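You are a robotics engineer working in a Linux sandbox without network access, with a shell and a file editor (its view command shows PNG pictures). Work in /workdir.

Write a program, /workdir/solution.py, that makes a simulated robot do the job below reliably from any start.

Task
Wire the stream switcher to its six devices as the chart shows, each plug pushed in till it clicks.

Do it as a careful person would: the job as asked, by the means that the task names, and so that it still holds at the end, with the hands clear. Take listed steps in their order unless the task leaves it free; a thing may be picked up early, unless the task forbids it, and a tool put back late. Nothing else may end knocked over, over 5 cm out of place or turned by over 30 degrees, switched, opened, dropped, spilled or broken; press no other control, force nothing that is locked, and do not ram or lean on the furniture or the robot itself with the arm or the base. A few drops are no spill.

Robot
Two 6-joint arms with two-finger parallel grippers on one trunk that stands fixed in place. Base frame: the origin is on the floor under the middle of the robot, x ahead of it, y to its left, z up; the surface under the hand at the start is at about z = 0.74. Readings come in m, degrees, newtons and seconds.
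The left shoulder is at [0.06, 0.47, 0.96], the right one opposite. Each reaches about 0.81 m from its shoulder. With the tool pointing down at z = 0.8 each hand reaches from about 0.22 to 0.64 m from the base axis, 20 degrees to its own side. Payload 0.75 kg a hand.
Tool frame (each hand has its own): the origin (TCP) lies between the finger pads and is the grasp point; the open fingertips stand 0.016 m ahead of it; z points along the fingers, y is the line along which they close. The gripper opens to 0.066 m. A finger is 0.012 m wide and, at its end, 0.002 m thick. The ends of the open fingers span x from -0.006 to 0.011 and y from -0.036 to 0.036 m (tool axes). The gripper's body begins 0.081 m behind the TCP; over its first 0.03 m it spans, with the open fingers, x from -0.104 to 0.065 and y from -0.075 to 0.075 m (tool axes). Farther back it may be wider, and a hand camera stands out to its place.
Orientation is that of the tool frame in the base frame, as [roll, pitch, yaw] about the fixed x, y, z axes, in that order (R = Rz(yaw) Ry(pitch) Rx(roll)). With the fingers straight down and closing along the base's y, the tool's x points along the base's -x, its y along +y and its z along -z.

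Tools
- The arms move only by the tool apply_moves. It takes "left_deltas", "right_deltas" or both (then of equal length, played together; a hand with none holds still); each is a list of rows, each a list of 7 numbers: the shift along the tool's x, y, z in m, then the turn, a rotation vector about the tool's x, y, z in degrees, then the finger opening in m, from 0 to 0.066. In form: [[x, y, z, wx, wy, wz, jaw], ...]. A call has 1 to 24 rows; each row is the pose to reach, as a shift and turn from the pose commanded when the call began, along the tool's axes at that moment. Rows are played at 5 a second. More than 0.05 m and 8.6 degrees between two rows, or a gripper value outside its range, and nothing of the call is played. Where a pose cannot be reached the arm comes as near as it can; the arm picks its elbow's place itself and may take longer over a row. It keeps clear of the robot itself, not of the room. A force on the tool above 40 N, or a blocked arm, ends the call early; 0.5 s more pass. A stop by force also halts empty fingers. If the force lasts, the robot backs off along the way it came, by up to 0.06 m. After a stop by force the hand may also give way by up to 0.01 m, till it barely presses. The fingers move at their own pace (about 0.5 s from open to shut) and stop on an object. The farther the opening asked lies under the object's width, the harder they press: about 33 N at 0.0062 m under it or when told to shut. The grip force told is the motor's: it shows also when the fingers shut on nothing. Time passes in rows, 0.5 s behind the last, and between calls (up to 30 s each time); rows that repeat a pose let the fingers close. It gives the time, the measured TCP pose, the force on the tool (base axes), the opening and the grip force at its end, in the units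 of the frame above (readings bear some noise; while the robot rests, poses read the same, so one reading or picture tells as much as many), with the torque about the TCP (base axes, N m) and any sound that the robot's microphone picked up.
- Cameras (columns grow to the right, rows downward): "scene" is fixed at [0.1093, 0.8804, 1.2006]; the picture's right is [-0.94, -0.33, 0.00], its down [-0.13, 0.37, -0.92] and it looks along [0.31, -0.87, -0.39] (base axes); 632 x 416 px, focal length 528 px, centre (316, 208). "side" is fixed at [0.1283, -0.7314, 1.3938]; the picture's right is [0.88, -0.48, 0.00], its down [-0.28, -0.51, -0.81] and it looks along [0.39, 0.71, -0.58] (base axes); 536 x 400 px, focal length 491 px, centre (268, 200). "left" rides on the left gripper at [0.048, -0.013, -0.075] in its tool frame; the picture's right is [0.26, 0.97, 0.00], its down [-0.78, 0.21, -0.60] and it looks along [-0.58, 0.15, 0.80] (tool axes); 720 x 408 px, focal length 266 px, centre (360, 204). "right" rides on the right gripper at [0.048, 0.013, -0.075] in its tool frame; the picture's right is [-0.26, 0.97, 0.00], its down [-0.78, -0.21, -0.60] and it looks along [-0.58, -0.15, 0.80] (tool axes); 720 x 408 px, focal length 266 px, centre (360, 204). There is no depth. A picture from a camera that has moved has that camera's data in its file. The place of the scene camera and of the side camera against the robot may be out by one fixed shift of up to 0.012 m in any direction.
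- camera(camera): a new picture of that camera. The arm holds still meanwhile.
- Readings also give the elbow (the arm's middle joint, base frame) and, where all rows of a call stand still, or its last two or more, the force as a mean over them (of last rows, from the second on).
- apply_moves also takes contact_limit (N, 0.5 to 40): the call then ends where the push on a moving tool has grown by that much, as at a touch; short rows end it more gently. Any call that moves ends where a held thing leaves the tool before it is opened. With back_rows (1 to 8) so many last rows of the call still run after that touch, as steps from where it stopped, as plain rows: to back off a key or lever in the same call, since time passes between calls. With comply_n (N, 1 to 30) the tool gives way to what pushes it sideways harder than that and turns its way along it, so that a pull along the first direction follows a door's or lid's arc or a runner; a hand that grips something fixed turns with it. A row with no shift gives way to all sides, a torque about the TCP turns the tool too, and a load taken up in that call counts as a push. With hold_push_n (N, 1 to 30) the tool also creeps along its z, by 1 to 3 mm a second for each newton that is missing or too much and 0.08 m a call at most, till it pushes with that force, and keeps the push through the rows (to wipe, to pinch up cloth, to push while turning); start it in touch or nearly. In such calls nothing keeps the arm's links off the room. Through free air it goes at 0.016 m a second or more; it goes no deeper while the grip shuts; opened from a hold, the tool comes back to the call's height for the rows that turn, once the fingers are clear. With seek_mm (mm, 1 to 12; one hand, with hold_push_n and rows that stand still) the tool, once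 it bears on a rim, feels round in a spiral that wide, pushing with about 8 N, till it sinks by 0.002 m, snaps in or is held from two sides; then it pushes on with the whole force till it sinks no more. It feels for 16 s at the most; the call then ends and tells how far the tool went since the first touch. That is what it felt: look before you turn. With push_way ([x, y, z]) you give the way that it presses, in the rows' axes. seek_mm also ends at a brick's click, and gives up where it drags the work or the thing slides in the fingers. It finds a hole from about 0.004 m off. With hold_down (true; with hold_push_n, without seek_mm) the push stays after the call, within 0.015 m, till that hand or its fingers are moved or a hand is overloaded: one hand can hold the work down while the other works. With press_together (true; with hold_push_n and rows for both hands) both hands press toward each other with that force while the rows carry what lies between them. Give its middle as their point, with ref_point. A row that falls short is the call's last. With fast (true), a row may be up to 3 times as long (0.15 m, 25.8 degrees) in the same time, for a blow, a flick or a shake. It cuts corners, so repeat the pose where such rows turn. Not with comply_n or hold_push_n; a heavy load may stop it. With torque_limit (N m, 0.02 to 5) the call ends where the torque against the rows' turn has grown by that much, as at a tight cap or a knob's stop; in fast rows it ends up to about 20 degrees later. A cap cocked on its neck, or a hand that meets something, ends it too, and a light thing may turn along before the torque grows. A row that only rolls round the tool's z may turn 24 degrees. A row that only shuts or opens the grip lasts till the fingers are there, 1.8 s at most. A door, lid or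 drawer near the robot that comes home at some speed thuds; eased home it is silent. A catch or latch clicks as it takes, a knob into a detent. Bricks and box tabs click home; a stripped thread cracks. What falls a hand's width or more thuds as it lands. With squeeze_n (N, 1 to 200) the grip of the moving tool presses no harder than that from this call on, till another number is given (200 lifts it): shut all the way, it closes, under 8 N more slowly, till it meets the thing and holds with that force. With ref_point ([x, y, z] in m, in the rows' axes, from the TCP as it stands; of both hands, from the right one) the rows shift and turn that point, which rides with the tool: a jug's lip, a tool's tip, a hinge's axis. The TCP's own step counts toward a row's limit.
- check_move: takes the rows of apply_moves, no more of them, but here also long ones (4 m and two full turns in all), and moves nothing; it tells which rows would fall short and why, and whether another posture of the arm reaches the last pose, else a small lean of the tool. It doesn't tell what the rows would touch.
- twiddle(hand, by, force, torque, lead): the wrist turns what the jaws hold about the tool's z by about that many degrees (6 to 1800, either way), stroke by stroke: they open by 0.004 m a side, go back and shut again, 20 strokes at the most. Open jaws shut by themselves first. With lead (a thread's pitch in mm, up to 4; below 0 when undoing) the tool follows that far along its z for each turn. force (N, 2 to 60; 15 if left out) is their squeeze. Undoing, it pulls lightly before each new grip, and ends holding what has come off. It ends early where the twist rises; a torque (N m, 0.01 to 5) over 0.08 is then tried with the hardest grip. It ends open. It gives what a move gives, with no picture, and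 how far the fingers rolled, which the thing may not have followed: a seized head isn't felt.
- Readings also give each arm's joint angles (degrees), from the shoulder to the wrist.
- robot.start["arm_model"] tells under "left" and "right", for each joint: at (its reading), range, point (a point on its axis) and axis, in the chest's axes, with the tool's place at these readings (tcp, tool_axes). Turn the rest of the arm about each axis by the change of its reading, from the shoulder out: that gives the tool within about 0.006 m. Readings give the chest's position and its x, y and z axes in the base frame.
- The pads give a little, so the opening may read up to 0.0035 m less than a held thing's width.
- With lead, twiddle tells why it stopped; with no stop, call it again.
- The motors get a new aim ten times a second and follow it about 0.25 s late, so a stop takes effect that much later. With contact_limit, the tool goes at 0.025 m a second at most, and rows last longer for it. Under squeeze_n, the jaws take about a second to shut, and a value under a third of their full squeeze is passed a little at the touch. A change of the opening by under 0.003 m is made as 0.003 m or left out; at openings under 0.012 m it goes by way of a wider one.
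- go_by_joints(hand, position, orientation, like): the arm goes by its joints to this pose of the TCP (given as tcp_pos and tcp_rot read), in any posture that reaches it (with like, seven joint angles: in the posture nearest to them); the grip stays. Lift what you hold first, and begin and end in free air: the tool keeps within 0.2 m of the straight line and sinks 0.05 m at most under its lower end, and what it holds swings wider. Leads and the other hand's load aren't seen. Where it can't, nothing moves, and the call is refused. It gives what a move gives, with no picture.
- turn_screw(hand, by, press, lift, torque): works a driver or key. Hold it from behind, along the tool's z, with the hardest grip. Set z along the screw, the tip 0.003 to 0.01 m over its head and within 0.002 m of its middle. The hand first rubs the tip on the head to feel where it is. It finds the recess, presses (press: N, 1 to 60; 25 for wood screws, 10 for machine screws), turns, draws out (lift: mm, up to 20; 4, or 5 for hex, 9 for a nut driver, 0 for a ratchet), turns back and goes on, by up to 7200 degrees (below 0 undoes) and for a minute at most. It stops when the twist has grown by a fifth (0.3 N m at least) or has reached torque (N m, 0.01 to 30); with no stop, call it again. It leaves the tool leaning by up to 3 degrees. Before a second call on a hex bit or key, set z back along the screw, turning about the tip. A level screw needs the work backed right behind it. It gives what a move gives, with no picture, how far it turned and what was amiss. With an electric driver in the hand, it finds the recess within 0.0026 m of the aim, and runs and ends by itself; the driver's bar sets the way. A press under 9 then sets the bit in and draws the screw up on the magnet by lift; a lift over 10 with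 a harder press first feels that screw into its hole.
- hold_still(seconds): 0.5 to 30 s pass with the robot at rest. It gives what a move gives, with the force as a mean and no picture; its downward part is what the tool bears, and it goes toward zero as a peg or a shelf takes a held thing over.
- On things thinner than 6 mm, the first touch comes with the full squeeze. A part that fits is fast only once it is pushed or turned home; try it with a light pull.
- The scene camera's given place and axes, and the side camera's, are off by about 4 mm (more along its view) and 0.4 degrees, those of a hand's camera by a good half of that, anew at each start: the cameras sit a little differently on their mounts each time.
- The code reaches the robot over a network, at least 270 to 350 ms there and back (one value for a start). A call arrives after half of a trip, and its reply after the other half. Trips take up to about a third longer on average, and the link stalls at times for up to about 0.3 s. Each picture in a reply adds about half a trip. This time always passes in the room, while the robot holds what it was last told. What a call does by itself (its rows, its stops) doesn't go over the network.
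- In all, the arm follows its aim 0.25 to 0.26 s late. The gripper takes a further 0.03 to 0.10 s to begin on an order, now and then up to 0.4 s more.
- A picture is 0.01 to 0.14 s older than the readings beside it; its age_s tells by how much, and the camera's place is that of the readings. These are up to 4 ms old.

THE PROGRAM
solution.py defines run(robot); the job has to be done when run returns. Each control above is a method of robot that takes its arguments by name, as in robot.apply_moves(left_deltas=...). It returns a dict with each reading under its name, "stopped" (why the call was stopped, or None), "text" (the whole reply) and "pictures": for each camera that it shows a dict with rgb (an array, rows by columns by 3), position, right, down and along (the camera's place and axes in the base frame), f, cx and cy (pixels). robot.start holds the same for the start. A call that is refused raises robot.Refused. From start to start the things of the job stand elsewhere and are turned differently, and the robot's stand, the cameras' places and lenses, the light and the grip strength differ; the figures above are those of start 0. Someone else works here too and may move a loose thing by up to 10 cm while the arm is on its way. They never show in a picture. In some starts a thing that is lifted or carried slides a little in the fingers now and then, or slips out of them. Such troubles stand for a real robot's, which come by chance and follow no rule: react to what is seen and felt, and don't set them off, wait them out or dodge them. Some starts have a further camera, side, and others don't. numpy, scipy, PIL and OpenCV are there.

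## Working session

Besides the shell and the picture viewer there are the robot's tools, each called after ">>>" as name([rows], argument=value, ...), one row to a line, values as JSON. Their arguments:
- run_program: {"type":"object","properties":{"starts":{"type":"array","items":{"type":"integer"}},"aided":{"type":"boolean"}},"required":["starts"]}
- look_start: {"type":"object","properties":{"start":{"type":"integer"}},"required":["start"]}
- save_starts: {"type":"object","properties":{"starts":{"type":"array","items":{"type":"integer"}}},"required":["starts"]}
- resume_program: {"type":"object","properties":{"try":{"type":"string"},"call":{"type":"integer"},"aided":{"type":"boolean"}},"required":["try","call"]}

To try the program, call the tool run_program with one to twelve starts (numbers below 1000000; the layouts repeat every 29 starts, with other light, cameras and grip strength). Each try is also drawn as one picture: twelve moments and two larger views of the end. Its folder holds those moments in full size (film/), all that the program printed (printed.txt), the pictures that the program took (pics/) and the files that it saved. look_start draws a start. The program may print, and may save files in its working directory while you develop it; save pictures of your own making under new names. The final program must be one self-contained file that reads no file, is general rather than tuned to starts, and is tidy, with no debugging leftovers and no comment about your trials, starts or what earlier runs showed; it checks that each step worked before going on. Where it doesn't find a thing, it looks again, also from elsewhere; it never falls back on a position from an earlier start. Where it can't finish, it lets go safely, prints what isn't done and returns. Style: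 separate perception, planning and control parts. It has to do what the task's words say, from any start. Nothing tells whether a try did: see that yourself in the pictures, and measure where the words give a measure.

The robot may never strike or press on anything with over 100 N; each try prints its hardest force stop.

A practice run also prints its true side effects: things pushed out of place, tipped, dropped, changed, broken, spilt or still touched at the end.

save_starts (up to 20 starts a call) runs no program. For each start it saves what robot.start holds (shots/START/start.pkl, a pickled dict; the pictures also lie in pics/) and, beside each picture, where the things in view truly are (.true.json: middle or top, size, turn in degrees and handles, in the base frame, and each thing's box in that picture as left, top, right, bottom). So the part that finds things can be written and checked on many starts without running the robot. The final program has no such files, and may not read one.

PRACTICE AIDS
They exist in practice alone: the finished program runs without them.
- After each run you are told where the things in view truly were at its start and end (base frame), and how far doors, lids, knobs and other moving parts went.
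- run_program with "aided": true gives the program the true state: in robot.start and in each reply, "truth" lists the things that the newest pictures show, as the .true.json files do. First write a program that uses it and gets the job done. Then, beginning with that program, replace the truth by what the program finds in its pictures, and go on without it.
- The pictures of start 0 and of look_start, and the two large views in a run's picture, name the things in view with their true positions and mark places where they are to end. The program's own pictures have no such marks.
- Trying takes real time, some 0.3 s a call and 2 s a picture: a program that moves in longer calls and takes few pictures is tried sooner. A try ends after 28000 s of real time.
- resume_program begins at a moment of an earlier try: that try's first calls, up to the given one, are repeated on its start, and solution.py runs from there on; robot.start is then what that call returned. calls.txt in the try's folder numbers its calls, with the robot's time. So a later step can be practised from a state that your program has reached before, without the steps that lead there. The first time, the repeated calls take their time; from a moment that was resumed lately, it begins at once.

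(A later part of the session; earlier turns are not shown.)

>>> run_program(starts=[25,26,28,29,30,31,32,33,34,37,42,53])

```text
start 25: the program ran to its end; ended at 2075 s after 1239 calls; force stops 11, the hardest at 47 N; side effects: none; picture: runs/018_start25/film.png
truly, at the start (base frame, m): yellow lead middle [0.317, 0.286, 0.744]; yellow plug middle [0.415, 0.365, 0.746], turned -65.0 degrees; yellow plug middle [0.444, 0.302, 0.747], turned -70.0 degrees; red lead middle [0.3, 0.095, 0.743]; red plug middle [0.419, 0.132, 0.746], turned -89.0 degrees; red plug middle [0.42, 0.062, 0.746], turned -89.0 degrees; purple lead middle [0.322, 0.503, 0.743]; purple plug middle [0.455, 0.516, 0.747], turned -99.0 degrees; purple plug middle [0.444, 0.447, 0.747], turned -99.0 degrees; white lead middle [0.334, 0.223, 0.744]; white plug middle [0.451, 0.252, 0.746], turned -90.0 degrees; white plug middle [0.455, 0.183, 0.746], turned -93.0 degrees; blue lead middle [0.31, -0.155, 0.743]; blue plug middle [0.437, -0.145, 0.746], turned -101.0 degrees; blue plug middle [0.423, -0.213, 0.746], turned -101.0 degrees; green lead middle [0.307, -0.049, 0.743]
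truly, at the end (base frame, m): yellow lead middle [0.444, 0.389, 0.749]; yellow plug middle [0.549, 0.535, 0.763], turned -89.0 degrees; yellow plug middle [0.534, 0.247, 0.764], turned -91.0 degrees; red lead middle [0.427, 0.32, 0.752]; red plug middle [0.542, 0.43, 0.763], turned -89.0 degrees; red plug middle [0.532, 0.206, 0.764], turned -93.0 degrees; purple lead middle [0.423, 0.252, 0.752]; purple plug middle [0.557, 0.33, 0.764], turned -90.0 degrees; purple plug middle [0.543, 0.162, 0.764], turned -90.0 degrees; white lead middle [0.359, 0.118, 0.745]; white plug middle [0.445, 0.304, 0.748], turned -30.0 degrees; white plug middle [0.412, -0.07, 0.747], turned -143.0 degrees; blue lead middle [0.398, 0.024, 0.75]; blue plug middle [0.535, 0.078, 0.764], turned -90.0 degrees; blue plug middle [0.481, -0.107, 0.746], turned -132.0 degrees; green lead middle [0.403, -0.032, 0.746]
Not done: the white lead is not clicked into the switcher.
Not done: the white lead is not clicked into the monitor.
Not done: the green lead is not clicked into the power.

start 26: the program ran to its end; ended at 1070 s after 716 calls; force stops 0; side effects: none; picture: runs/018_start26/film.png
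truly, at the start (base frame, m): yellow lead middle [0.322, 0.181, 0.743]; yellow plug middle [0.447, 0.197, 0.746], turned -99.0 degrees; yellow plug middle [0.436, 0.128, 0.746], turned -99.0 degrees; red lead middle [0.328, -0.165, 0.743]; red plug middle [0.44, -0.11, 0.746], turned -80.0 degrees; red plug middle [0.452, -0.18, 0.746], turned -80.0 degrees; purple lead middle [0.347, 0.377, 0.743]; purple plug middle [0.48, 0.357, 0.747], turned -113.0 degrees; purple plug middle [0.452, 0.293, 0.747], turned -113.0 degrees; white lead middle [0.352, 0.036, 0.743]; white plug middle [0.469, 0.079, 0.746], turned -86.0 degrees; white plug middle [0.474, 0.009, 0.746], turned -86.0 degrees; blue lead middle [0.285, -0.389, 0.743]; blue plug middle [0.412, -0.385, 0.746], turned -104.0 degrees; blue plug middle [0.395, -0.453, 0.746], turned -104.0 degrees; green lead middle [0.357, -0.317, 0.743]
truly, at the end (base frame, m): yellow lead middle [0.443, 0.19, 0.75]; yellow plug middle [0.549, 0.333, 0.764], turned -88.0 degrees; yellow plug middle [0.534, 0.046, 0.764], turned -91.0 degrees; red lead middle [0.428, 0.113, 0.752]; red plug middle [0.542, 0.23, 0.764], turned -89.0 degrees; red plug middle [0.532, 0.004, 0.764], turned -91.0 degrees; purple lead middle [0.424, 0.048, 0.751]; purple plug middle [0.557, 0.124, 0.764], turned -90.0 degrees; purple plug middle [0.543, -0.039, 0.764], turned -90.0 degrees; white lead middle [0.423, -0.179, 0.749]; white plug middle [0.532, -0.082, 0.763], turned -88.0 degrees; white plug middle [0.542, -0.273, 0.763], turned -91.0 degrees; blue lead middle [0.435, -0.254, 0.752]; blue plug middle [0.534, -0.123, 0.764], turned -89.0 degrees; blue plug middle [0.55, -0.379, 0.764], turned -91.0 degrees; green lead middle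 [0.447, -0.317, 0.753]

start 28: the program ran to its end; ended at 1061 s after 706 calls; force stops 0; side effects: none; picture: runs/018_start28/film.png
truly, at the start (base frame, m): yellow lead middle [0.333, 0.277, 0.743]; yellow plug middle [0.467, 0.258, 0.746], turned -113.0 degrees; yellow plug middle [0.421, 0.197, 0.746], turned -111.0 degrees; red lead middle [0.372, -0.011, 0.743]; red plug middle [0.496, -0.028, 0.746], turned -114.0 degrees; red plug middle [0.467, -0.092, 0.746], turned -114.0 degrees; purple lead middle [0.329, 0.311, 0.746]; purple plug middle [0.404, 0.412, 0.747], turned -57.0 degrees; purple plug middle [0.463, 0.363, 0.747], turned -59.0 degrees; white lead middle [0.37, 0.153, 0.743]; white plug middle [0.493, 0.135, 0.746], turned -114.0 degrees; white plug middle [0.464, 0.072, 0.746], turned -114.0 degrees; blue lead middle [0.36, -0.376, 0.743]; blue plug middle [0.476, -0.326, 0.746], turned -83.0 degrees; blue plug middle [0.485, -0.396, 0.746], turned -83.0 degrees; green lead middle [0.324, -0.154, 0.743]
truly, at the end (base frame, m): yellow lead middle [0.443, 0.291, 0.75]; yellow plug middle [0.549, 0.434, 0.763], turned -89.0 degrees; yellow plug middle [0.534, 0.146, 0.764], turned -91.0 degrees; red lead middle [0.427, 0.216, 0.752]; red plug middle [0.542, 0.329, 0.764], turned -89.0 degrees; red plug middle [0.532, 0.104, 0.764], turned -92.0 degrees; purple lead middle [0.424, 0.152, 0.751]; purple plug middle [0.557, 0.232, 0.764], turned -91.0 degrees; purple plug middle [0.543, 0.061, 0.764], turned -90.0 degrees; white lead middle [0.426, -0.072, 0.75]; white plug middle [0.532, 0.019, 0.764], turned -89.0 degrees; white plug middle [0.547, -0.164, 0.764], turned -90.0 degrees; blue lead middle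 [0.435, -0.155, 0.752]; blue plug middle [0.535, -0.023, 0.764], turned -90.0 degrees; blue plug middle [0.55, -0.276, 0.764], turned -90.0 degrees; green lead middle [0.445, -0.221, 0.751]

start 29: the program ran to its end; ended at 1868 s after 1225 calls; force stops 5, the hardest at 41 N; side effects: none; picture: runs/018_start29/film.png
truly, at the start (base frame, m): yellow lead middle [0.346, 0.283, 0.744]; yellow plug middle [0.47, 0.308, 0.746], turned -94.0 degrees; yellow plug middle [0.465, 0.238, 0.746], turned -94.0 degrees; red lead middle [0.343, -0.02, 0.743]; red plug middle [0.464, 0.012, 0.746], turned -92.0 degrees; red plug middle [0.462, -0.058, 0.746], turned -92.0 degrees; purple lead middle [0.334, 0.357, 0.744]; purple plug middle [0.452, 0.421, 0.747], turned -76.0 degrees; purple plug middle [0.469, 0.353, 0.747], turned -77.0 degrees; white lead middle [0.319, 0.136, 0.743]; white plug middle [0.437, 0.177, 0.746], turned -87.0 degrees; white plug middle [0.441, 0.107, 0.746], turned -87.0 degrees; blue lead middle [0.36, -0.312, 0.743]; blue plug middle [0.485, -0.29, 0.746], turned -96.0 degrees; blue plug middle [0.477, -0.36, 0.746], turned -96.0 degrees; green lead middle [0.388, -0.141, 0.743]
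truly, at the end (base frame, m): yellow lead middle [0.445, 0.283, 0.751]; yellow plug middle [0.549, 0.435, 0.764], turned -88.0 degrees; yellow plug middle [0.534, 0.146, 0.764], turned -93.0 degrees; red lead middle [0.43, 0.203, 0.761]; red plug middle [0.541, 0.327, 0.764], turned -83.0 degrees; red plug middle [0.532, 0.102, 0.764], turned -90.0 degrees; purple lead middle [0.445, 0.194, 0.76]; purple plug middle [0.555, 0.245, 0.764], turned -95.0 degrees; purple plug middle [0.543, 0.061, 0.764], turned -90.0 degrees; white lead middle [0.429, 0.096, 0.755]; white plug middle [0.532, 0.019, 0.764], turned -92.0 degrees; white plug middle [0.445, 0.028, 0.752], turned 95.0 degrees; blue lead middle [0.434, -0.153, 0.751]; blue plug middle [0.535, -0.024, 0.764], turned -89.0 degrees; blue plug middle [0.549, -0.275, 0.764], turned -90.0 degrees; green lead middle [0.463, -0.221, 0.761]
Not done: the white lead is not clicked into the monitor.

start 30: the program ran to its end; ended at 1683 s after 1097 calls; force stops 0; side effects: none; picture: runs/018_start30/film.png
truly, at the start (base frame, m): yellow lead middle [0.319, 0.2, 0.744]; yellow plug middle [0.438, 0.203, 0.746], turned -106.0 degrees; yellow plug middle [0.433, 0.133, 0.746], turned -107.0 degrees; red lead middle [0.359, -0.12, 0.743]; red plug middle [0.477, -0.08, 0.746], turned -88.0 degrees; red plug middle [0.48, -0.15, 0.746], turned -88.0 degrees; purple lead middle [0.311, 0.301, 0.745]; purple plug middle [0.443, 0.341, 0.747], turned -88.0 degrees; purple plug middle [0.437, 0.271, 0.747], turned -85.0 degrees; white lead middle [0.348, 0.064, 0.743]; white plug middle [0.472, 0.076, 0.746], turned -101.0 degrees; white plug middle [0.459, 0.007, 0.746], turned -101.0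 degrees; blue lead middle [0.375, -0.453, 0.743]; blue plug middle [0.48, -0.383, 0.746], turned -72.0 degrees; blue plug middle [0.502, -0.45, 0.746], turned -72.0 degrees; green lead middle [0.362, -0.299, 0.743]
truly, at the end (base frame, m): yellow lead middle [0.446, 0.19, 0.751]; yellow plug middle [0.549, 0.339, 0.764], turned -89.0 degrees; yellow plug middle [0.534, 0.046, 0.764], turned -89.0 degrees; red lead middle [0.43, 0.102, 0.752]; red plug middle [0.542, 0.229, 0.763], turned -87.0 degrees; red plug middle [0.532, 0.004, 0.764], turned -90.0 degrees; purple lead middle [0.459, 0.08, 0.756]; purple plug middle [0.557, 0.134, 0.764], turned -91.0 degrees; purple plug middle [0.543, -0.038, 0.764], turned -91.0 degrees; white lead middle [0.425, -0.178, 0.751]; white plug middle [0.532, -0.081, 0.763], turned -90.0 degrees; white plug middle [0.547, -0.266, 0.764], turned -91.0 degrees; blue lead middle [0.434, -0.253, 0.752]; blue plug middle [0.535, -0.123, 0.764], turned -89.0 degrees; blue plug middle [0.549, -0.374, 0.764], turned -91.0 degrees; green lead middle [0.446, -0.319, 0.751]

start 31: the program ran to its end; ended at 1094 s after 767 calls; force stops 0; side effects: none; picture: runs/018_start31/film.png
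truly, at the start (base frame, m): yellow lead middle [0.347, 0.16, 0.743]; yellow plug middle [0.456, 0.218, 0.746], turned -80.0 degrees; yellow plug middle [0.476, 0.151, 0.746], turned -79.0 degrees; red lead middle [0.321, -0.1, 0.745]; red plug middle [0.441, -0.06, 0.747], turned -89.0 degrees; red plug middle [0.441, -0.134, 0.746], turned -90.0 degrees; purple lead middle [0.338, 0.238, 0.745]; purple plug middle [0.426, 0.342, 0.747], turned -56.0 degrees; purple plug middle [0.463, 0.281, 0.747], turned -53.0 degrees; white lead middle [0.34, -0.026, 0.743]; white plug middle [0.423, 0.065, 0.746], turned -60.0 degrees; white plug middle [0.462, 0.006, 0.746], turned -60.0 degrees; blue lead middle [0.267, -0.333, 0.742]; blue plug middle [0.389, -0.366, 0.746], turned -121.0 degrees; blue plug middle [0.353, -0.426, 0.746], turned -122.0 degrees; green lead middle [0.365, -0.257, 0.743]
truly, at the end (base frame, m): yellow lead middle [0.445, 0.193, 0.751]; yellow plug middle [0.549, 0.337, 0.764], turned -90.0 degrees; yellow plug middle [0.534, 0.046, 0.764], turned -91.0 degrees; red lead middle [0.448, 0.078, 0.754]; red plug middle [0.542, 0.228, 0.764], turned -85.0 degrees; red plug middle [0.532, 0.002, 0.764], turned -88.0 degrees; purple lead middle [0.424, 0.052, 0.75]; purple plug middle [0.557, 0.133, 0.764], turned -91.0 degrees; purple plug middle [0.543, -0.039, 0.764], turned -90.0 degrees; white lead middle [0.442, -0.129, 0.754]; white plug middle [0.532, -0.08, 0.764], turned -92.0 degrees; white plug middle [0.546, -0.262, 0.764], turned -97.0 degrees; blue lead middle [0.435, -0.253, 0.751]; blue plug middle [0.535, -0.123, 0.764], turned -89.0 degrees; blue plug middle [0.55, -0.375, 0.764], turned -91.0 degrees; green lead middle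 [0.446, -0.319, 0.752]

start 32: the program ran to its end; ended at 1030 s after 684 calls; force stops 0; side effects: none; picture: runs/018_start32/film.png
truly, at the start (base frame, m): yellow lead middle [0.301, 0.224, 0.743]; yellow plug middle [0.413, 0.283, 0.746], turned -78.0 degrees; yellow plug middle [0.427, 0.215, 0.746], turned -78.0 degrees; red lead middle [0.319, -0.032, 0.743]; red plug middle [0.435, 0.012, 0.746], turned -85.0 degrees; red plug middle [0.443, -0.058, 0.746], turned -86.0 degrees; purple lead middle [0.289, 0.384, 0.743]; purple plug middle [0.412, 0.439, 0.747], turned -81.0 degrees; purple plug middle [0.423, 0.37, 0.747], turned -81.0 degrees; white lead middle [0.376, 0.078, 0.743]; white plug middle [0.465, 0.164, 0.746], turned -62.0 degrees; white plug middle [0.498, 0.102, 0.746], turned -62.0 degrees; blue lead middle [0.371, -0.234, 0.743]; blue plug middle [0.495, -0.257, 0.746], turned -114.0 degrees; blue plug middle [0.466, -0.321, 0.746], turned -118.0 degrees; green lead middle [0.295, -0.139, 0.744]
truly, at the end (base frame, m): yellow lead middle [0.445, 0.293, 0.75]; yellow plug middle [0.549, 0.437, 0.763], turned -89.0 degrees; yellow plug middle [0.534, 0.145, 0.764], turned -91.0 degrees; red lead middle [0.427, 0.214, 0.752]; red plug middle [0.541, 0.329, 0.764], turned -89.0 degrees; red plug middle [0.532, 0.103, 0.764], turned -91.0 degrees; purple lead middle [0.424, 0.153, 0.751]; purple plug middle [0.557, 0.237, 0.764], turned -90.0 degrees; purple plug middle [0.543, 0.06, 0.764], turned -90.0 degrees; white lead middle [0.426, -0.059, 0.751]; white plug middle [0.532, 0.018, 0.764], turned -90.0 degrees; white plug middle [0.547, -0.162, 0.764], turned -94.0 degrees; blue lead middle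 [0.44, -0.169, 0.753]; blue plug middle [0.534, -0.024, 0.764], turned -88.0 degrees; blue plug middle [0.549, -0.275, 0.764], turned -90.0 degrees; green lead middle [0.444, -0.213, 0.753]

start 33: the program ran to its end; ended at 2513 s after 1617 calls; force stops 10, the hardest at 43 N; side effects: none; picture: runs/018_start33/film.png
truly, at the start (base frame, m): yellow lead middle [0.326, 0.286, 0.743]; yellow plug middle [0.45, 0.311, 0.746], turned -94.0 degrees; yellow plug middle [0.445, 0.241, 0.746], turned -94.0 degrees; red lead middle [0.332, -0.037, 0.743]; red plug middle [0.454, -0.028, 0.746], turned -100.0 degrees; red plug middle [0.444, -0.094, 0.746], turned -106.0 degrees; purple lead middle [0.37, 0.485, 0.743]; purple plug middle [0.5, 0.453, 0.747], turned -119.0 degrees; purple plug middle [0.467, 0.392, 0.747], turned -119.0 degrees; white lead middle [0.331, 0.082, 0.743]; white plug middle [0.458, 0.115, 0.746], turned -87.0 degrees; white plug middle [0.443, 0.043, 0.746], turned -91.0 degrees; blue lead middle [0.314, -0.329, 0.743]; blue plug middle [0.438, -0.305, 0.746], turned -95.0 degrees; blue plug middle [0.432, -0.374, 0.746], turned -95.0 degrees; green lead middle [0.385, -0.183, 0.743]
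truly, at the end (base frame, m): yellow lead middle [0.411, 0.292, 0.752]; yellow plug middle [0.454, 0.454, 0.764], turned -92.0 degrees; yellow plug middle [0.534, 0.148, 0.764], turned -91.0 degrees; red lead middle [0.427, 0.218, 0.753]; red plug middle [0.541, 0.332, 0.764], turned -90.0 degrees; red plug middle [0.532, 0.106, 0.764], turned -91.0 degrees; purple lead middle [0.424, 0.151, 0.75]; purple plug middle [0.557, 0.23, 0.764], turned -90.0 degrees; purple plug middle [0.543, 0.064, 0.764], turned -90.0 degrees; white lead middle [0.426, -0.067, 0.75]; white plug middle [0.532, 0.021, 0.764], turned -88.0 degrees; white plug middle [0.547, -0.164, 0.764], turned -91.0 degrees; blue lead middle [0.441, -0.166, 0.753]; blue plug middle [0.535, -0.02, 0.764], turned -89.0 degrees; blue plug middle [0.55, -0.275, 0.764], turned -90.0 degrees; green lead middle [0.445, -0.212, 0.753]
Not done: the yellow lead is not clicked into the router.

start 34: the program ran to its end; ended at 1520 s after 936 calls; force stops 0; side effects: none; picture: runs/018_start34/film.png
truly, at the start (base frame, m): yellow lead middle [0.375, 0.183, 0.743]; yellow plug middle [0.5, 0.205, 0.746], turned -96.0 degrees; yellow plug middle [0.492, 0.136, 0.746], turned -96.0 degrees; red lead middle [0.354, -0.144, 0.743]; red plug middle [0.478, -0.127, 0.746], turned -98.0 degrees; red plug middle [0.468, -0.196, 0.746], turned -98.0 degrees; purple lead middle [0.351, 0.298, 0.743]; purple plug middle [0.477, 0.345, 0.747], turned -84.0 degrees; purple plug middle [0.483, 0.275, 0.747], turned -84.0 degrees; white lead middle [0.333, 0.062, 0.743]; white plug middle [0.457, 0.076, 0.746], turned -100.0 degrees; white plug middle [0.445, 0.007, 0.746], turned -100.0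 degrees; blue lead middle [0.3, -0.428, 0.744]; blue plug middle [0.409, -0.362, 0.746], turned -75.0 degrees; blue plug middle [0.426, -0.431, 0.746], turned -75.0 degrees; green lead middle [0.383, -0.352, 0.743]
truly, at the end (base frame, m): yellow lead middle [0.444, 0.189, 0.75]; yellow plug middle [0.549, 0.334, 0.764], turned -88.0 degrees; yellow plug middle [0.534, 0.043, 0.764], turned -91.0 degrees; red lead middle [0.429, 0.11, 0.752]; red plug middle [0.541, 0.23, 0.764], turned -89.0 degrees; red plug middle [0.532, 0.001, 0.764], turned -93.0 degrees; purple lead middle [0.425, 0.05, 0.751]; purple plug middle [0.558, 0.132, 0.764], turned -90.0 degrees; purple plug middle [0.543, -0.042, 0.764], turned -90.0 degrees; white lead middle [0.424, -0.174, 0.75]; white plug middle [0.532, -0.084, 0.764], turned -89.0 degrees; white plug middle [0.546, -0.263, 0.764], turned -94.0 degrees; blue lead middle [0.434, -0.255, 0.752]; blue plug middle [0.535, -0.126, 0.764], turned -90.0 degrees; blue plug middle [0.549, -0.374, 0.764], turned -91.0 degrees; green lead middle [0.443, -0.316, 0.751]

start 37: the program ran to its end; ended at 1840 s after 1182 calls; force stops 4, the hardest at 49 N; side effects: none; picture: runs/018_start37/film.png
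truly, at the start (base frame, m): yellow lead middle [0.354, 0.261, 0.744]; yellow plug middle [0.475, 0.296, 0.746], turned -89.0 degrees; yellow plug middle [0.476, 0.227, 0.747], turned -90.0 degrees; red lead middle [0.364, 0.023, 0.743]; red plug middle [0.487, 0.008, 0.746], turned -113.0 degrees; red plug middle [0.46, -0.056, 0.746], turned -113.0 degrees; purple lead middle [0.312, 0.445, 0.743]; purple plug middle [0.446, 0.434, 0.747], turned -110.0 degrees; purple plug middle [0.423, 0.368, 0.747], turned -110.0 degrees; white lead middle [0.357, 0.192, 0.744]; white plug middle [0.478, 0.167, 0.746], turned -118.0 degrees; white plug middle [0.446, 0.105, 0.746], turned -118.0 degrees; blue lead middle [0.351, -0.242, 0.743]; blue plug middle [0.482, -0.253, 0.746], turned -122.0 degrees; blue plug middle [0.445, -0.313, 0.746], turned -122.0 degrees; green lead middle [0.258, -0.162, 0.742]
truly, at the end (base frame, m): yellow lead middle [0.458, 0.269, 0.754]; yellow plug middle [0.548, 0.435, 0.764], turned -87.0 degrees; yellow plug middle [0.534, 0.151, 0.764], turned -91.0 degrees; red lead middle [0.439, 0.188, 0.756]; red plug middle [0.542, 0.328, 0.764], turned -87.0 degrees; red plug middle [0.532, 0.108, 0.764], turned -90.0 degrees; purple lead middle [0.425, 0.156, 0.752]; purple plug middle [0.557, 0.231, 0.764], turned -91.0 degrees; purple plug middle [0.542, 0.066, 0.764], turned -90.0 degrees; white lead middle [0.445, -0.015, 0.753]; white plug middle [0.532, 0.024, 0.764], turned -90.0 degrees; white plug middle [0.541, -0.151, 0.764], turned -97.0 degrees; blue lead middle [0.442, -0.164, 0.752]; blue plug middle [0.535, -0.018, 0.764], turned -90.0 degrees; blue plug middle [0.55, -0.275, 0.764], turned -91.0 degrees; green lead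 middle [0.446, -0.21, 0.753]

start 42: the program ran to its end; ended at 1210 s after 795 calls; force stops 1, the hardest at 40 N; side effects: none; picture: runs/018_start42/film.png
truly, at the start (base frame, m): yellow lead middle [0.39, 0.124, 0.743]; yellow plug middle [0.499, 0.186, 0.746], turned -76.0 degrees; yellow plug middle [0.516, 0.118, 0.746], turned -75.0 degrees; red lead middle [0.346, -0.107, 0.743]; red plug middle [0.467, -0.072, 0.746], turned -90.0 degrees; red plug middle [0.464, -0.143, 0.746], turned -89.0 degrees; purple lead middle [0.307, 0.341, 0.743]; purple plug middle [0.441, 0.331, 0.747], turned -109.0 degrees; purple plug middle [0.418, 0.265, 0.747], turned -109.0 degrees; white lead middle [0.326, 0.074, 0.744]; white plug middle [0.449, 0.074, 0.746], turned -108.0 degrees; white plug middle [0.432, 0.005, 0.746], turned -107.0 degrees; blue lead middle [0.294, -0.35, 0.743]; blue plug middle [0.419, -0.372, 0.746], turned -116.0 degrees; blue plug middle [0.388, -0.435, 0.746], turned -116.0 degrees; green lead middle [0.358, -0.204, 0.744]
truly, at the end (base frame, m): yellow lead middle [0.45, 0.195, 0.75]; yellow plug middle [0.548, 0.354, 0.764], turned -86.0 degrees; yellow plug middle [0.534, 0.045, 0.764], turned -91.0 degrees; red lead middle [0.458, 0.163, 0.75]; red plug middle [0.534, 0.294, 0.747], turned -107.0 degrees; red plug middle [0.532, 0.002, 0.764], turned -87.0 degrees; purple lead middle [0.424, 0.049, 0.752]; purple plug middle [0.558, 0.13, 0.764], turned -90.0 degrees; purple plug middle [0.543, -0.039, 0.764], turned -90.0 degrees; white lead middle [0.479, -0.111, 0.757]; white plug middle [0.532, -0.08, 0.764], turned -91.0 degrees; white plug middle [0.547, -0.264, 0.764], turned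 -93.0 degrees; blue lead middle [0.435, -0.251, 0.75]; blue plug middle [0.535, -0.123, 0.764], turned -89.0 degrees; blue plug middle [0.55, -0.375, 0.764], turned -91.0 degrees; green lead middle [0.443, -0.317, 0.752]

start 53: the program ran to its end; ended at 1208 s after 804 calls; force stops 4, the hardest at 45 N; side effects: none; picture: runs/018_start53/film.png
truly, at the start (base frame, m): yellow lead middle [0.303, 0.326, 0.743]; yellow plug middle [0.422, 0.37, 0.746], turned -85.0 degrees; yellow plug middle [0.427, 0.301, 0.746], turned -85.0 degrees; red lead middle [0.265, 0.07, 0.743]; red plug middle [0.387, 0.094, 0.746], turned -95.0 degrees; red plug middle [0.38, 0.024, 0.746], turned -95.0 degrees; purple lead middle [0.254, 0.473, 0.743]; purple plug middle [0.378, 0.525, 0.747], turned -82.0 degrees; purple plug middle [0.387, 0.455, 0.747], turned -83.0 degrees; white lead middle [0.301, 0.248, 0.745]; white plug middle [0.424, 0.229, 0.746], turned -116.0 degrees; white plug middle [0.394, 0.166, 0.746], turned -115.0 degrees; blue lead middle [0.296, -0.15, 0.743]; blue plug middle [0.418, -0.185, 0.746], turned -121.0 degrees; blue plug middle [0.381, -0.242, 0.746], turned -122.0 degrees; green lead middle [0.27, -0.161, 0.746]
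truly, at the end (base frame, m): yellow lead middle [0.399, 0.399, 0.753]; yellow plug middle [0.499, 0.552, 0.764], turned -89.0 degrees; yellow plug middle [0.484, 0.244, 0.764], turned -91.0 degrees; red lead middle [0.378, 0.322, 0.75]; red plug middle [0.492, 0.429, 0.764], turned -88.0 degrees; red plug middle [0.482, 0.203, 0.764], turned -92.0 degrees; purple lead middle [0.374, 0.248, 0.752]; purple plug middle [0.508, 0.33, 0.764], turned -90.0 degrees; purple plug middle [0.493, 0.16, 0.764], turned -90.0 degrees; white lead middle [0.375, 0.021, 0.751]; white plug middle [0.482, 0.117, 0.764], turned -88.0 degrees; white plug middle [0.497, -0.065, 0.764], turned -91.0 degrees; blue lead middle [0.384, -0.053, 0.75]; blue plug middle [0.485, 0.075, 0.764], turned -89.0 degrees; blue plug middle [0.499, -0.172, 0.764], turned -91.0 degrees; green lead middle [0.393, -0.116, 0.752]
```

```bash
cd /workdir; dev/sum.sh -b 018_start26 018_start28 018_start30 018_start31 018_start32 018_start34 018_start37 018_start53 | cut -c1-260;  dev/sum.sh 018_start25 018_start29 018_start33 018_start42 | cut -c1-300
```

```text
##### 018_start26 snaps 12 steps 18  real 2219 cpu 64 calls 716
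#415 camera r(429,63,45) z746 l| h0 SNAP16 !! #461 search red True
  gaps g-1. b-0.4 w-1.4 g-0.5 b-0.8 w-1.1 p-0.2 r-0.4 y-0.1 p0.3 r-0.8 y-1.
##### 018_start28 snaps 12 steps 17  real 2230 cpu 65 calls 706
#382 camera r(515,-37,-24) z746 l lean28| !! #392 something is in the fingers' way
  gaps b-0.2 g-0.7 w-0.1 g-0.5 b-0.4 w-0.5 p0.1 r-0.6 y-0.3 p-0.3 r-1. y-1.1
##### 018_start30 snaps 13 steps 31  real 3272 cpu 119 calls 1097
#220 spot p(458,270,7) z746 l p(427,-57,0)| !! #243 no aside y(411,-5,-173)
#243 spot r(505,-16,17) z746 r r(506,-9,0)| !! #270 search purple True
#316 switcher p(402,-72,-40) z746 s0.86 r back12 gap4| !! #334 the plug cannot be pushed home with this grip
#348 drag p(396,-70,-17) z747 s0.00 l lean25 back0 p(357,-48,-15)|
#525 switcher y(409,-37,-89) z746 s0.98 l back12 gap2| !! #544 the fingers do not hold the plug by its sides !! #552 search yellow True
#552 spot r(519,72,5) z744 l r(517,94,0)| !! #554 the plug is not where it was seen
#578 switcher y(485,-22,-64) z748 s0.92 l| !! #590 the fingers do not hold the plug by its sides
#701 drag r(485,-82,-74) z746 s0.00 l lean40 back0 gap2 r(403,-35,-15)| POP !! #713 something is in the fingers' way
#741 drag r(482,-60,-75) z746 s0.00 l lean40 back0 r(387,-60,-5)| !! #751 something is in the fingers' way
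#808 spot g(505,-293,10) z746 r lean22 pull11 g(495,-320,0)| !! #840 search white True
#1004 power g(499,-325,-17) z746 r lean19| h0 h0.5 SNAP13
  gaps (#550 swi y none OPEN) p-0.3 (#722 swi w none OPEN) y-0.4 p0.3 r-1.1 y-0.6 w-0.1 g-1.3 b-0.6 w-0.1 g-0.3 b-0.6 w-0.6 p-0.3 r-0.6 y-0.5 p0.1 r-1.2 y-0.7
##### 018_start31 snaps 12 steps 19  real 2383 cpu 74 calls 767
#89 monitor w(479,13,30) z746 s0.94 r| h0 SNAP11 !! #142 search white True
#484 drag r(471,1,13) z746 s0.00 r lean25 back0 r(426,1,0)|
  gaps g-1.1 b-0.3 w-0.8 g0.1 b-0.2 w-0.3 p-0. r-0.4 y-0.1 p0.3 r-0.7 y-0.2
##### 018_start32 snaps 12 steps 16  real 2248 cpu 63 calls 684
#482 camera r(493,-33,-9) z746 l lean28 back24 gap2| h0 SNAP17 !! #522 search red True
  gaps g-0.4 b-0.4 w-0.2 p-0.2 r-0.5 y-0.2 p0.2 r-1.4 y-1.1 w-0.8 b-0.5 g-1.6
##### 018_start34 snaps 12 steps 21  real 3026 cpu 85 calls 936
#403 drag r(504,-194,-2) z746 s0.00 r lean25 back0 r(434,-194,0)|
#438 camera r(453,49,53) z746 l lean13| h0 SNAP10 !! #485 search red True
#551 speaker b(444,-421,17) z745 r lean16| h0 h0.5 h-1 h1.5 h0 h0 h-2 h2.5 !! #710 the plug does not go in
#718 speaker b(492,-362,26) z746 r lean22| h0 h0.5 SNAP15
  gaps g-0.3 b-1.3 w-1.1 g-0.1 b-0.1 w-0.5 p-0. r-0.4 y-0.1 p-0.1 r-1.3 y-1.
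##### 018_start37 snaps 13 steps 33  real 3635 cpu 101 calls 1182
#272 switcher w(510,166,49) z746 s0.93 l lean40 back12 gap2| !! #284 something is in the fingers' way
#288 switcher w(508,165,50) z744 s0.84 l lean37 gap2| !! #297 something is in the fingers' way
#301 drag w(474,135,54) z746 s0.00 l lean25 back0 gap2 w(379,135,0)|
#312 switcher w(410,169,59) z748 s0.69 l lean43 gap2| !! #322 something is in the fingers' way
#652 camera r(495,49,13) z746 l lean28 back12 gap2 pull10| POP h0 !! #699 STOP the force on the tool passed its limit at 42 N (t !! #714 STOP the force on the tool passed its limit at 49 N (t !! #714 left in [10.4 -0.2 -1.5][-0.3  0.8 -1.6]
#720 camera r(570,327,0) z763 s0.96 l lean28 gap5| !! #745 STOP the force on the tool passed its limit at 45 N (t !! #787 search red True
#787 switcher r(515,27,-55) z746 l back12 gap2| !! #797 something is in the fingers' way
#801 switcher r(513,27,-57) z746 l lean37 back12 gap2| !! #819 the plug cannot be pushed home with this grip
#955 monitor w(530,-110,-46) z746 r gap4| !! #967 something is in the fingers' way
#974 monitor w(532,-109,-44) z745 r back12| !! #993 the plug cannot be pushed home with this grip
#1100 switcher g(554,-63,2) z763 s0.98 r gap5| !! #1136 STOP the force on the tool passed its limit at 40 N (
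  gaps r-0.3 r-0.2 p-0.1 y-0.2 p0.1 (#763 swi w none OPEN) g-0.7 (#770 mon w none) (#772 mon w none OPEN) g0.1 y-0.7 w-0. b-0.2 g-4.4 g-0.2 b-0.1 w-0. p-0.9 r-0.4 y-0.5 p0. r-0.4 y-0.7 w-1.5 b-0.1 g-0.1
##### 018_start53 snaps 11 steps 19  real 2547 cpu 71 calls 804
#201 speaker b(393,-246,-37) z747 s0.85 r| h0 !! #247 STOP the force on the tool passed its limit at 40 N (t !! #262 STOP the force on the tool passed its limit at 45 N (t !! #262 left in [15.8  0.9 -2.7][-0.   0.1 -1.1]
#268 speaker b(516,-172,-0) z763 r gap5| !! #309 STOP the force on the tool passed its limit at 42 N (t
#317 switcher b(365,16,63) z746 l lean16 gap2| h0 !! #359 STOP the force on the tool passed its limit at 40 N (t SNAP17
  gaps b-0.5 b-0.2 y-0.2 r-0.6 p0.3 y-0.4 r-0.5 p-0.1 w-0.7 b-0.3 g-0.4 w0. b-0.3 g-0.6
##### 018_start25 snaps 8 steps 54  real 3625 cpu 381 calls 1239
#39 speaker b(468,-200,-12) z747 r| !! #55 the plug or its socket cannot be made out !! #60 STOP the force on the tool passed its limit at 47 N (th
#68 switcher g(479,-7,-11) z749 s0.97 l| !! #70 the plug is not where it was seen
#74 switcher g(453,-34,-9) z747 l lean37| h0 SNAP23
#120 power g(466,-95,-31) z748 r lean25| !! #127 STOP the force on the tool passed its limit at 40 N (t
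#131 power g(464,-101,-36) z748 r lean37| !! #133 the plug is not where it was seen
#137 drag g(429,-75,-36) z746 s0.00 l lean25 back0 g(386,-64,-7)| !! #145 the fingers do not hold the cord
#151 power g(465,-100,-36) z747 r back24| !! #161 something is in the fingers' way
#165 power g(459,-113,-42) z748 r lean19| h0 !! #268 STOP the force on the tool passed its limit at 40 N (t !! #268 left in [53.7  1.3  0.1][ 0.6 -0.3  1.1]
#283 spot r(440,64,1) z746 l r(492,64,0)|
#301 spot w(475,184,-3) z746 s0.97 l lean37 w(469,-51,0)|
#324 spot w(495,-38,-33) z749 s0.91 l lean37 w(468,-52,0)| !! #326 the plug is not where it was seen
#330 monitor w(470,-56,-31) z747 r| !! #334 the plug is not where it was seen
#341 drag w(458,-16,-33) z746 s0.00 l lean25 back0 gap4 w(366,9,-7)| !! #346 the fingers do not hold the cord
#355 spot w(485,-40,-40) z749 s0.90 l lean34 back24 w(468,-52,0)| !! #357 the plug is not where it was seen
#361 monitor w(463,-55,-39) z746 r lean25| !! #365 the plug is not where it was seen
#372 drag w(455,-7,-40) z746 s0.00 l lean25 back0 gap4 w(364,18,-7)| !! #377 the fingers do not hold the cord
#384 spot y(450,283,56) z746 l back12 gap2 y(490,209,0)| !! #395 something is in the fingers' way
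#399 spot y(441,293,58) z746 l y(490,207,0)|
#417 switcher p(450,451,-7) z746 s0.98 l lean16| h0 SNAP23
#458 spot y(493,209,7) z747 s0.98 l y(509,219,0)|
#477 mic p(427,437,66) z746 s0.98 l lean25| h0 SNAP18
#520 switcher y(511,220,8) z747 l| h0 SNAP18
#556 router y(425,376,49) z747 l lean22| h0 SNAP18
#593 camera r(440,136,3) z745 l lean22| h0 SNAP21
#628 switcher r(482,115,-52) z746 l lean28| h0 SNAP13
#666 speaker b(511,-153,6) z747 r lean25| h0 !! #726 STOP the force on the tool passed its limit at 40 N (t !! #747 STOP the force on the tool passed its limit at 40 N (t !! #747 left in [32.   7.1  2.5][ 1.1  0.8 -2.2]
#753 speaker b(567,-158,4) z763 s0.71 r gap5| !! #783 STOP the force on the tool passed its limit at 40 N (t
#820 spot b(516,-102,4) z747 r lean43 b(469,99,20)|
#841 switcher b(455,106,49) z745 l lean25| h0 !! #878 STOP the force on the tool passed its limit at 40 N (t SNAP25 !! #898 search green True
#898 spot w(487,27,-47) z752 s0.89 l back24 w(515,-21,0)| !! #902 the plug is not where it was seen
#906 spot w(460,-6,-47) z747 s0.98 l w(484,90,0)|
#926 power g(532,-156,-38) z748 r back28 pull17| !! #928 the plug is not where it was seen
#932 power g(532,-157,-39) z748 r lean25 back28 gap4 pull21| !! #941 something is in the fingers' way !! #942 STOP the force on the tool passed its limit at 46 N (t
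#947 drag g(497,-130,-38) z746 s0.00 r lean25 back0 g(452,-130,0)| !! #957 something is in the fingers' way !! #958 STOP the force on the tool passed its limit at 47 N (t
#962 drag g(490,-142,-34) z746 s0.00 r lean25 back0 g(420,-142,0)| !! #970 something is in the fingers' way
#974 power g(534,-159,-32) z748 r lean37 back28 gap2 pull27| !! #976 the plug is not where it was seen
#980 power g(534,-159,-32) z748 r lean43 back28 gap2 pull26| !! #982 the plug is not where it was seen
#987 spot w(487,99,5) z747 s0.88 l back12 gap2 w(430,-74,-20)|
#1016 monitor w(450,-63,-53) z749 s0.93 r lean25 back12 gap4| !! #1020 the plug is not where it was seen !! #1022 out of reach
#1027 monitor w(449,-62,-52) z750 s0.96 r lean25 gap4| !! #1031 the plug is not where it was seen !! #1033 out of reach !! #1034 out of reach !! #1035 out of reach
#1040 drag w(397,1,-68) z746 s0.00 l lean25 back0 w(365,33,-23)| !! #1045 the fingers do not hold the cord
#1054 monitor w(446,-65,-52) z748 s0.89 r lean22 back24 gap2| !! #1058 the plug is not where it was seen
#1062 spot w(458,-56,-53) z750 s0.92 l lean34 back12 gap4 w(530,-6,0)| !! #1066 the plug is not where it was seen
#1071 drag g(498,-136,-32) z746 s0.00 r lean25 back0 g(453,-136,0)| !! #1076 STOP the force on the tool passed its limit at 40 N (
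#1080 power g(543,-155,-33) z748 r back28 pull12| !! #1093 something is in the fingers' way
#1097 power g(541,-156,-33) z748 r lean25 back28 pull15| !! #1107 something is in the fingers' way
#1111 drag g(500,-135,-30) z746 s0.00 r lean25 back0 g(455,-135,0)| !! #1118 STOP the force on the tool passed its limit at 40 N (
#1122 power g(542,-153,-29) z748 r lean37 back28 pull8| !! #1133 something is in the fingers' way
#1137 power g(533,-161,-35) z748 r lean43 back28 pull20| !! #1139 the plug is not where it was seen
#1146 drag w(400,4,-70) z746 s0.00 l lean25 back0 w(361,27,-15)| !! #1151 the fingers do not hold the cord
#1160 monitor w(449,-63,-54) z747 s0.79 r lean25 back12 gap2| !! #1164 the plug is not where it was seen
#1171 spot w(450,-65,-54) z745 s0.87 r lean19 back12 gap2 w(430,-111,0)| !! #1175 the plug is not where it was seen
#1182 drag w(407,18,-62) z746 s0.00 l lean25 back0 w(340,36,-7)| !! #1187 the fingers do not hold the cord
#1196 monitor w(452,-71,-52) z746 s0.66 r lean25 gap4| !! #1200 the plug is not where it was seen
  gaps (#274 pow g none) (#276 pow g none) (#278 pow g none) b11.9 b18.1 g-0.8 b-0.8 p-0. r-1. y-1.1 p-0.8 r-0.9 y-1.2 (#1231 spe b none) (#1233 spe b none) (#1235 spe b none)
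##### 018_start29 snaps 10 steps 37  real 3681 cpu 146 calls 1225
#41 spot r(483,2,-2) z746 r r(526,-33,0)|
#63 spot g(519,-195,-5) z746 r g(521,-205,0)|
#85 spot w(462,100,2) z746 s0.96 l w(411,-34,0)|
#106 monitor w(385,-30,160) z746 s0.82 r lean25| h0 h0.5 h-1 h1.5 h0 h0 h-2 h2.5 !! #297 the plug does not go in
#307 drag w(525,-83,-32) z746 s0.00 r lean40 back0 w(480,-83,0)| !! #312 the fingers do not hold the cord !! #319 no route w(519,-164,-147) 0
#319 switcher w(473,190,74) z745 s0.85 l lean37| h0 SNAP17
#369 drag w(516,-70,-39) z746 s0.00 l lean40 back0 w(472,-58,-7)|
#386 drag w(464,-53,14) z746 s0.00 r lean25 back0 w(440,-145,38)|
#399 spot r(464,-174,-26) z746 r back24 gap4 r(510,-82,0)|
#420 spot g(520,-191,-7) z746 s0.97 r back12 gap2 g(536,-237,0)| !! #445 search white True
#445 monitor w(527,-69,66) z743 s0.75 r back28 gap2 pull37| !! #447 the plug is not where it was seen !! #453 no route w(498,-110,-132) 0
#456 spot y(486,230,-5) z746 l y(513,255,0)|
#474 switcher p(484,348,13) z747 s0.96 l| h0 SNAP31
#517 mic p(445,383,68) z747 s0.96 l| h0 SNAP16
#567 spot y(473,209,-144) z747 s0.83 l lean13 back12 gap4 y(451,172,0)| !! #576 lies over !! #578 lies over !! #580 lies over !! #580 another lead is caught between the fingers
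#588 drag y(484,217,45) z746 s0.00 l lean25 back0 y(445,194,15)|
#599 switcher y(499,211,26) z747 l| h0 !! #662 STOP the force on the tool passed its limit at 40 N (t !! #662 left in [15.1 -0.6 -0.2][-0.5  0.1  0.3]
#668 switcher y(554,136,-1) z763 l gap5| !! #710 STOP the force on the tool passed its limit at 41 N (t
#718 router y(514,274,33) z746 l lean22| h0 SNAP21
#761 camera r(516,-38,-7) z746 l lean37| h0 SNAP16
#798 switcher r(483,-38,-60) z746 l| !! #810 lies over h0 SNAP17
#848 switcher b(495,-301,-8) z746 r gap4| h0 SNAP13
#886 speaker b(451,-320,-61) z746 r| h0 SNAP17
#928 power g(533,-257,-37) z746 r lean25 back28| h0 SNAP18
#971 switcher g(522,-224,38) z746 r lean25| h0 SNAP27 !! #1018 search white True
#1018 spot w(496,141,79) z742 s0.67 l lean19 gap4 pull26 w(431,-21,0)| !! #1020 the plug is not where it was seen
#1024 spot w(494,139,78) z744 s0.70 l lean13 gap4 pull24 w(431,-21,0)| !! #1026 the plug is not where it was seen
#1030 spot w(494,139,78) z745 s0.73 l lean19 gap4 pull23 w(431,-21,0)| !! #1032 the plug is not where it was seen
#1036 spot w(494,139,78) z745 s0.72 l lean13 gap4 pull23 w(432,-21,0)| !! #1038 the plug is not where it was seen
#1042 drag w(477,91,38) z746 s0.00 l lean25 back0 gap2 w(385,66,7)| !! #1051 the fingers do not hold the cord
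#1056 spot w(490,150,73) z746 s0.90 l lean22 back28 gap4 pull24 w(432,-21,0)|
#1077 monitor w(470,23,5) z746 s0.80 r| !! #1083 the plug is not where it was seen
#1087 monitor w(471,23,4) z745 s0.77 r lean37| !! #1091 the plug is not where it was seen
#1095 drag w(428,20,4) z746 s0.00 l lean25 back0 w(383,20,0)|
#1108 monitor w(468,23,5) z746 s0.80 r back24| !! #1114 the plug is not where it was seen
#1118 monitor w(470,23,5) z745 s0.83 r lean43| !! #1122 the plug is not where it was seen
#1140 switcher r(552,94,0) z763 l gap5| !! #1160 STOP the force on the tool passed its limit at 40 N ( !! #1171 STOP the force on the tool passed its limit at 40 N ( !! #1182 STOP the force on the tool passed its limit at 41 N (
  gaps y0.2 y0.3 w-0.1 b-0.2 g-0.7 p-0.1 r-1.8 r0.1 y-0.5 p0. w-0.2 b-0.2 g-0.4 b-0.7 g-1. p-0.5 r-1. y-0.6
##### 018_start33 snaps 15 steps 45  real 4511 cpu 202 calls 1617
#39 spot r(474,-29,-8) z746 l r(493,-27,0)|
#65 monitor w(464,46,2) z744 s0.96 r lean34| !! #79 the plug cannot be pushed home with this grip
#89 monitor w(494,-140,-3) z746 s0.95 r lean28| h0 SNAP12
#133 switcher w(468,95,55) z744 s0.88 l lean28| h0 SNAP31 !! #191 search purple True
#191 switcher p(474,391,-26) z746 l lean19| h0 SNAP26
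#240 spot y(462,241,-4) z746 l y(518,266,0)|
#259 mic p(451,366,69) z746 l| h0 SNAP19
#305 switcher y(517,268,5) z746 l| h0 SNAP15
#340 router y(472,320,34) z746 l lean22| h0 !! #396 STOP the force on the tool passed its limit at 40 N (t h0.5 h-1 !! #430 the robot has let off the push !! #434 the plug cannot be pushed home with this grip !! #437 STOP the force on the tool passed its limit at 40 N (t
#442 router y(532,523,6) z748 l lean19 back24 pull9| h0 h0.5 !! #480 the robot has let off the push h-1 h1.5 !! #507 the robot has let off the push h0 !! #521 the robot has let off the push !! #525 the plug cannot be pushed home with this grip
#534 spot y(529,532,6) z748 l lean16 pull9 y(480,556,0)| !! #547 STOP the force on the tool passed its limit at 40 N (t
#555 spot y(490,539,7) z749 l lean19 back12 y(480,556,0)|
#574 spot y(494,540,5) z749 l lean19 back12 y(480,556,0)| !! #588 STOP the force on the tool passed its limit at 40 N (t POP !! #591 STOP the force on the tool passed its limit at 40 N (t
#614 camera r(491,-28,-8) z746 l lean25| h0 SNAP16 !! #655 search red True
#655 switcher r(470,-30,-75) z747 l| h0 SNAP22
#699 spot b(456,-305,-6) z746 r b(517,-303,0)|
#719 power g(505,-262,-20) z746 r lean25| h0 SNAP23
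#760 switcher g(531,-188,22) z747 r lean28| h0 SNAP25
#800 switcher b(515,-304,-5) z746 r lean34| h0 SNAP18
#838 speaker b(469,-407,-81) z745 r| h0 SNAP18
#882 drag y(461,240,-63) z746 s0.00 l lean25 back0 y(393,258,-7)|
#896 switcher y(449,207,-27) z746 l lean22 back12 gap2| !! #911 the plug cannot be pushed home with this grip
#921 switcher y(487,154,-25) z747 l lean28| h0 SNAP22
#959 spot y(488,533,12) z749 l lean10 y(480,556,0)| !! #972 STOP the force on the tool passed its limit at 40 N (t
#980 spot y(488,538,5) z749 l lean13 back24 y(480,556,0)|
#999 spot y(480,536,13) z749 s0.98 l lean13 back24 y(520,436,0)|
#1018 spot y(529,436,-2) z748 s0.97 l lean13 back24 pull8 y(520,460,0)|
#1037 spot y(529,463,-1) z748 l lean13 back24 pull8 y(500,508,0)|
#1056 spot y(505,508,-0) z748 l lean13 back24 y(480,556,0)|
#1075 spot y(484,539,10) z749 s0.98 l lean13 back24 y(481,556,0)| POP !! #1130 search yellow True
#1132 switcher y(518,174,-33) z746 l lean28 gap4| h0 SNAP18
#1168 spot y(486,538,17) z749 l lean13 back24 y(480,556,0)|
#1187 spot y(483,534,14) z749 s0.98 l lean13 back24 y(520,424,0)|
#1206 spot y(529,425,-2) z748 s0.97 l lean13 back24 pull8 y(520,448,0)| !! #1221 STOP the force on the tool passed its limit at 40 N (
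#1225 spot y(527,449,1) z748 l lean13 back24 y(500,508,0)|
#1243 spot y(507,508,2) z748 l lean13 back24 y(481,556,0)|
#1262 spot y(484,538,13) z750 l lean13 back24 y(481,556,0)|
#1281 spot y(483,539,11) z749 l lean13 back24 y(481,556,0)| POP !! #1335 search yellow True
#1337 switcher y(512,171,-34) z746 l lean28 gap4| h0 SNAP17
#1377 spot y(488,536,16) z749 l lean13 back24 y(481,556,0)|
#1396 spot y(479,536,13) z749 l lean13 back24 y(480,268,20)| POP !! #1407 the fingers do not hold the plug by its sides
#1416 switcher y(552,148,-3) z763 l gap5| !! #1443 STOP the force on the tool passed its limit at 40 N ( !! #1458 STOP the force on the tool passed its limit at 43 N ( !! #1470 STOP the force on the tool passed its limit at 41 N (
#1511 router y(472,286,48) z749 s0.98 l lean25 back28| !! #1526 the plug or its socket cannot be made out !! #1538 search red True
#1538 drag r(491,269,13) z746 s0.00 l lean25 back0 r(446,269,0)| !! #1544 the fingers do not hold the cord
#1549 camera r(533,280,25) z746 l lean25| h0 SNAP17
  gaps p-0.6 (#600 swi y none OPEN) p-0. w-0.3 w-0. r-0.9 p-0.9 (#1102 swi y none OPEN) r-0.3 p0. w-0.5 b-0.1 g-0.1 w-0.1 b-0.5 g-0.7 r-1. p-0.9 (#1307 swi y none OPEN) r-0.4 p0. w-0.5 b-0.1 g-0.3 w-0.2 b-0.3 g-0.5 p-0.7 y-2. y-0.1 r-0.5 p-0.1 w-0.6 b-0.1 g-0.2 w-0.1 b-0.2 g-1.1 (#1505 cam r none) (
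##### 018_start42 snaps 12 steps 19  real 2824 cpu 78 calls 795
#41 spot r(480,-71,-0) z746 r back24 gap4 r(505,1,0)|
#66 spot g(482,-264,-13) z746 r g(520,-296,0)|
#90 drag w(403,15,-16) z746 s0.00 l lean25 back0 gap4 w(371,47,-23)|
#104 monitor w(414,25,-22) z745 s0.93 r lean25| h0 SNAP21
#146 switcher w(421,23,69) z745 s0.88 r| h0 SNAP21 !! #191 search red True
#191 spot r(506,-8,36) z746 r r(446,28,0)|
#216 switcher r(529,-143,-13) z746 r lean43 back24 gap4| h0 SNAP25
#262 camera r(463,47,28) z745 l| h0 SNAP13
#304 spot y(526,123,14) z746 l y(502,83,0)|
#322 spot p(418,266,-20) z745 s0.95 l lean13 p(385,-51,0)|
#344 switcher p(380,-57,-32) z747 s0.94 r| h0 SNAP12
#396 mic p(367,242,63) z747 l| h0 SNAP20
#440 switcher y(508,86,6) z746 l| h0 SNAP11
#478 router y(509,192,17) z746 l gap4| POP h0 SNAP7
#548 speaker b(396,-441,-27) z746 r lean22| h0 SNAP21
#584 switcher b(506,-355,-14) z746 r| h0 SNAP22
#623 switcher g(494,-189,9) z746 s0.95 r back28 gap4 pull33| h0 SNAP17
#660 power g(520,-296,-5) z746 r lean19| h0 SNAP10
#712 switcher w(542,-79,-9) z763 r gap5| !! #732 STOP the force on the tool passed its limit at 40 N (t !! #746 STOP the arm was blocked; the commanded pose is now th
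  gaps y-0.7 (#523 cam r none) (#525 cam r none) (#527 cam r none) p0.2 y0.1 r-0.5 p0. w-1.6 w-0.2 g-0.4 b-0.3 w-0.3 g-0.8 b0.1 w-2. w-0.1 p0. r-0.5 y-0.1 p0.3 (#768 cam r none) (#770 cam r none) (#772 cam r none) y-0.8 b0.1 g-0.8 w-0.3 b-0.4 g-0.6
```

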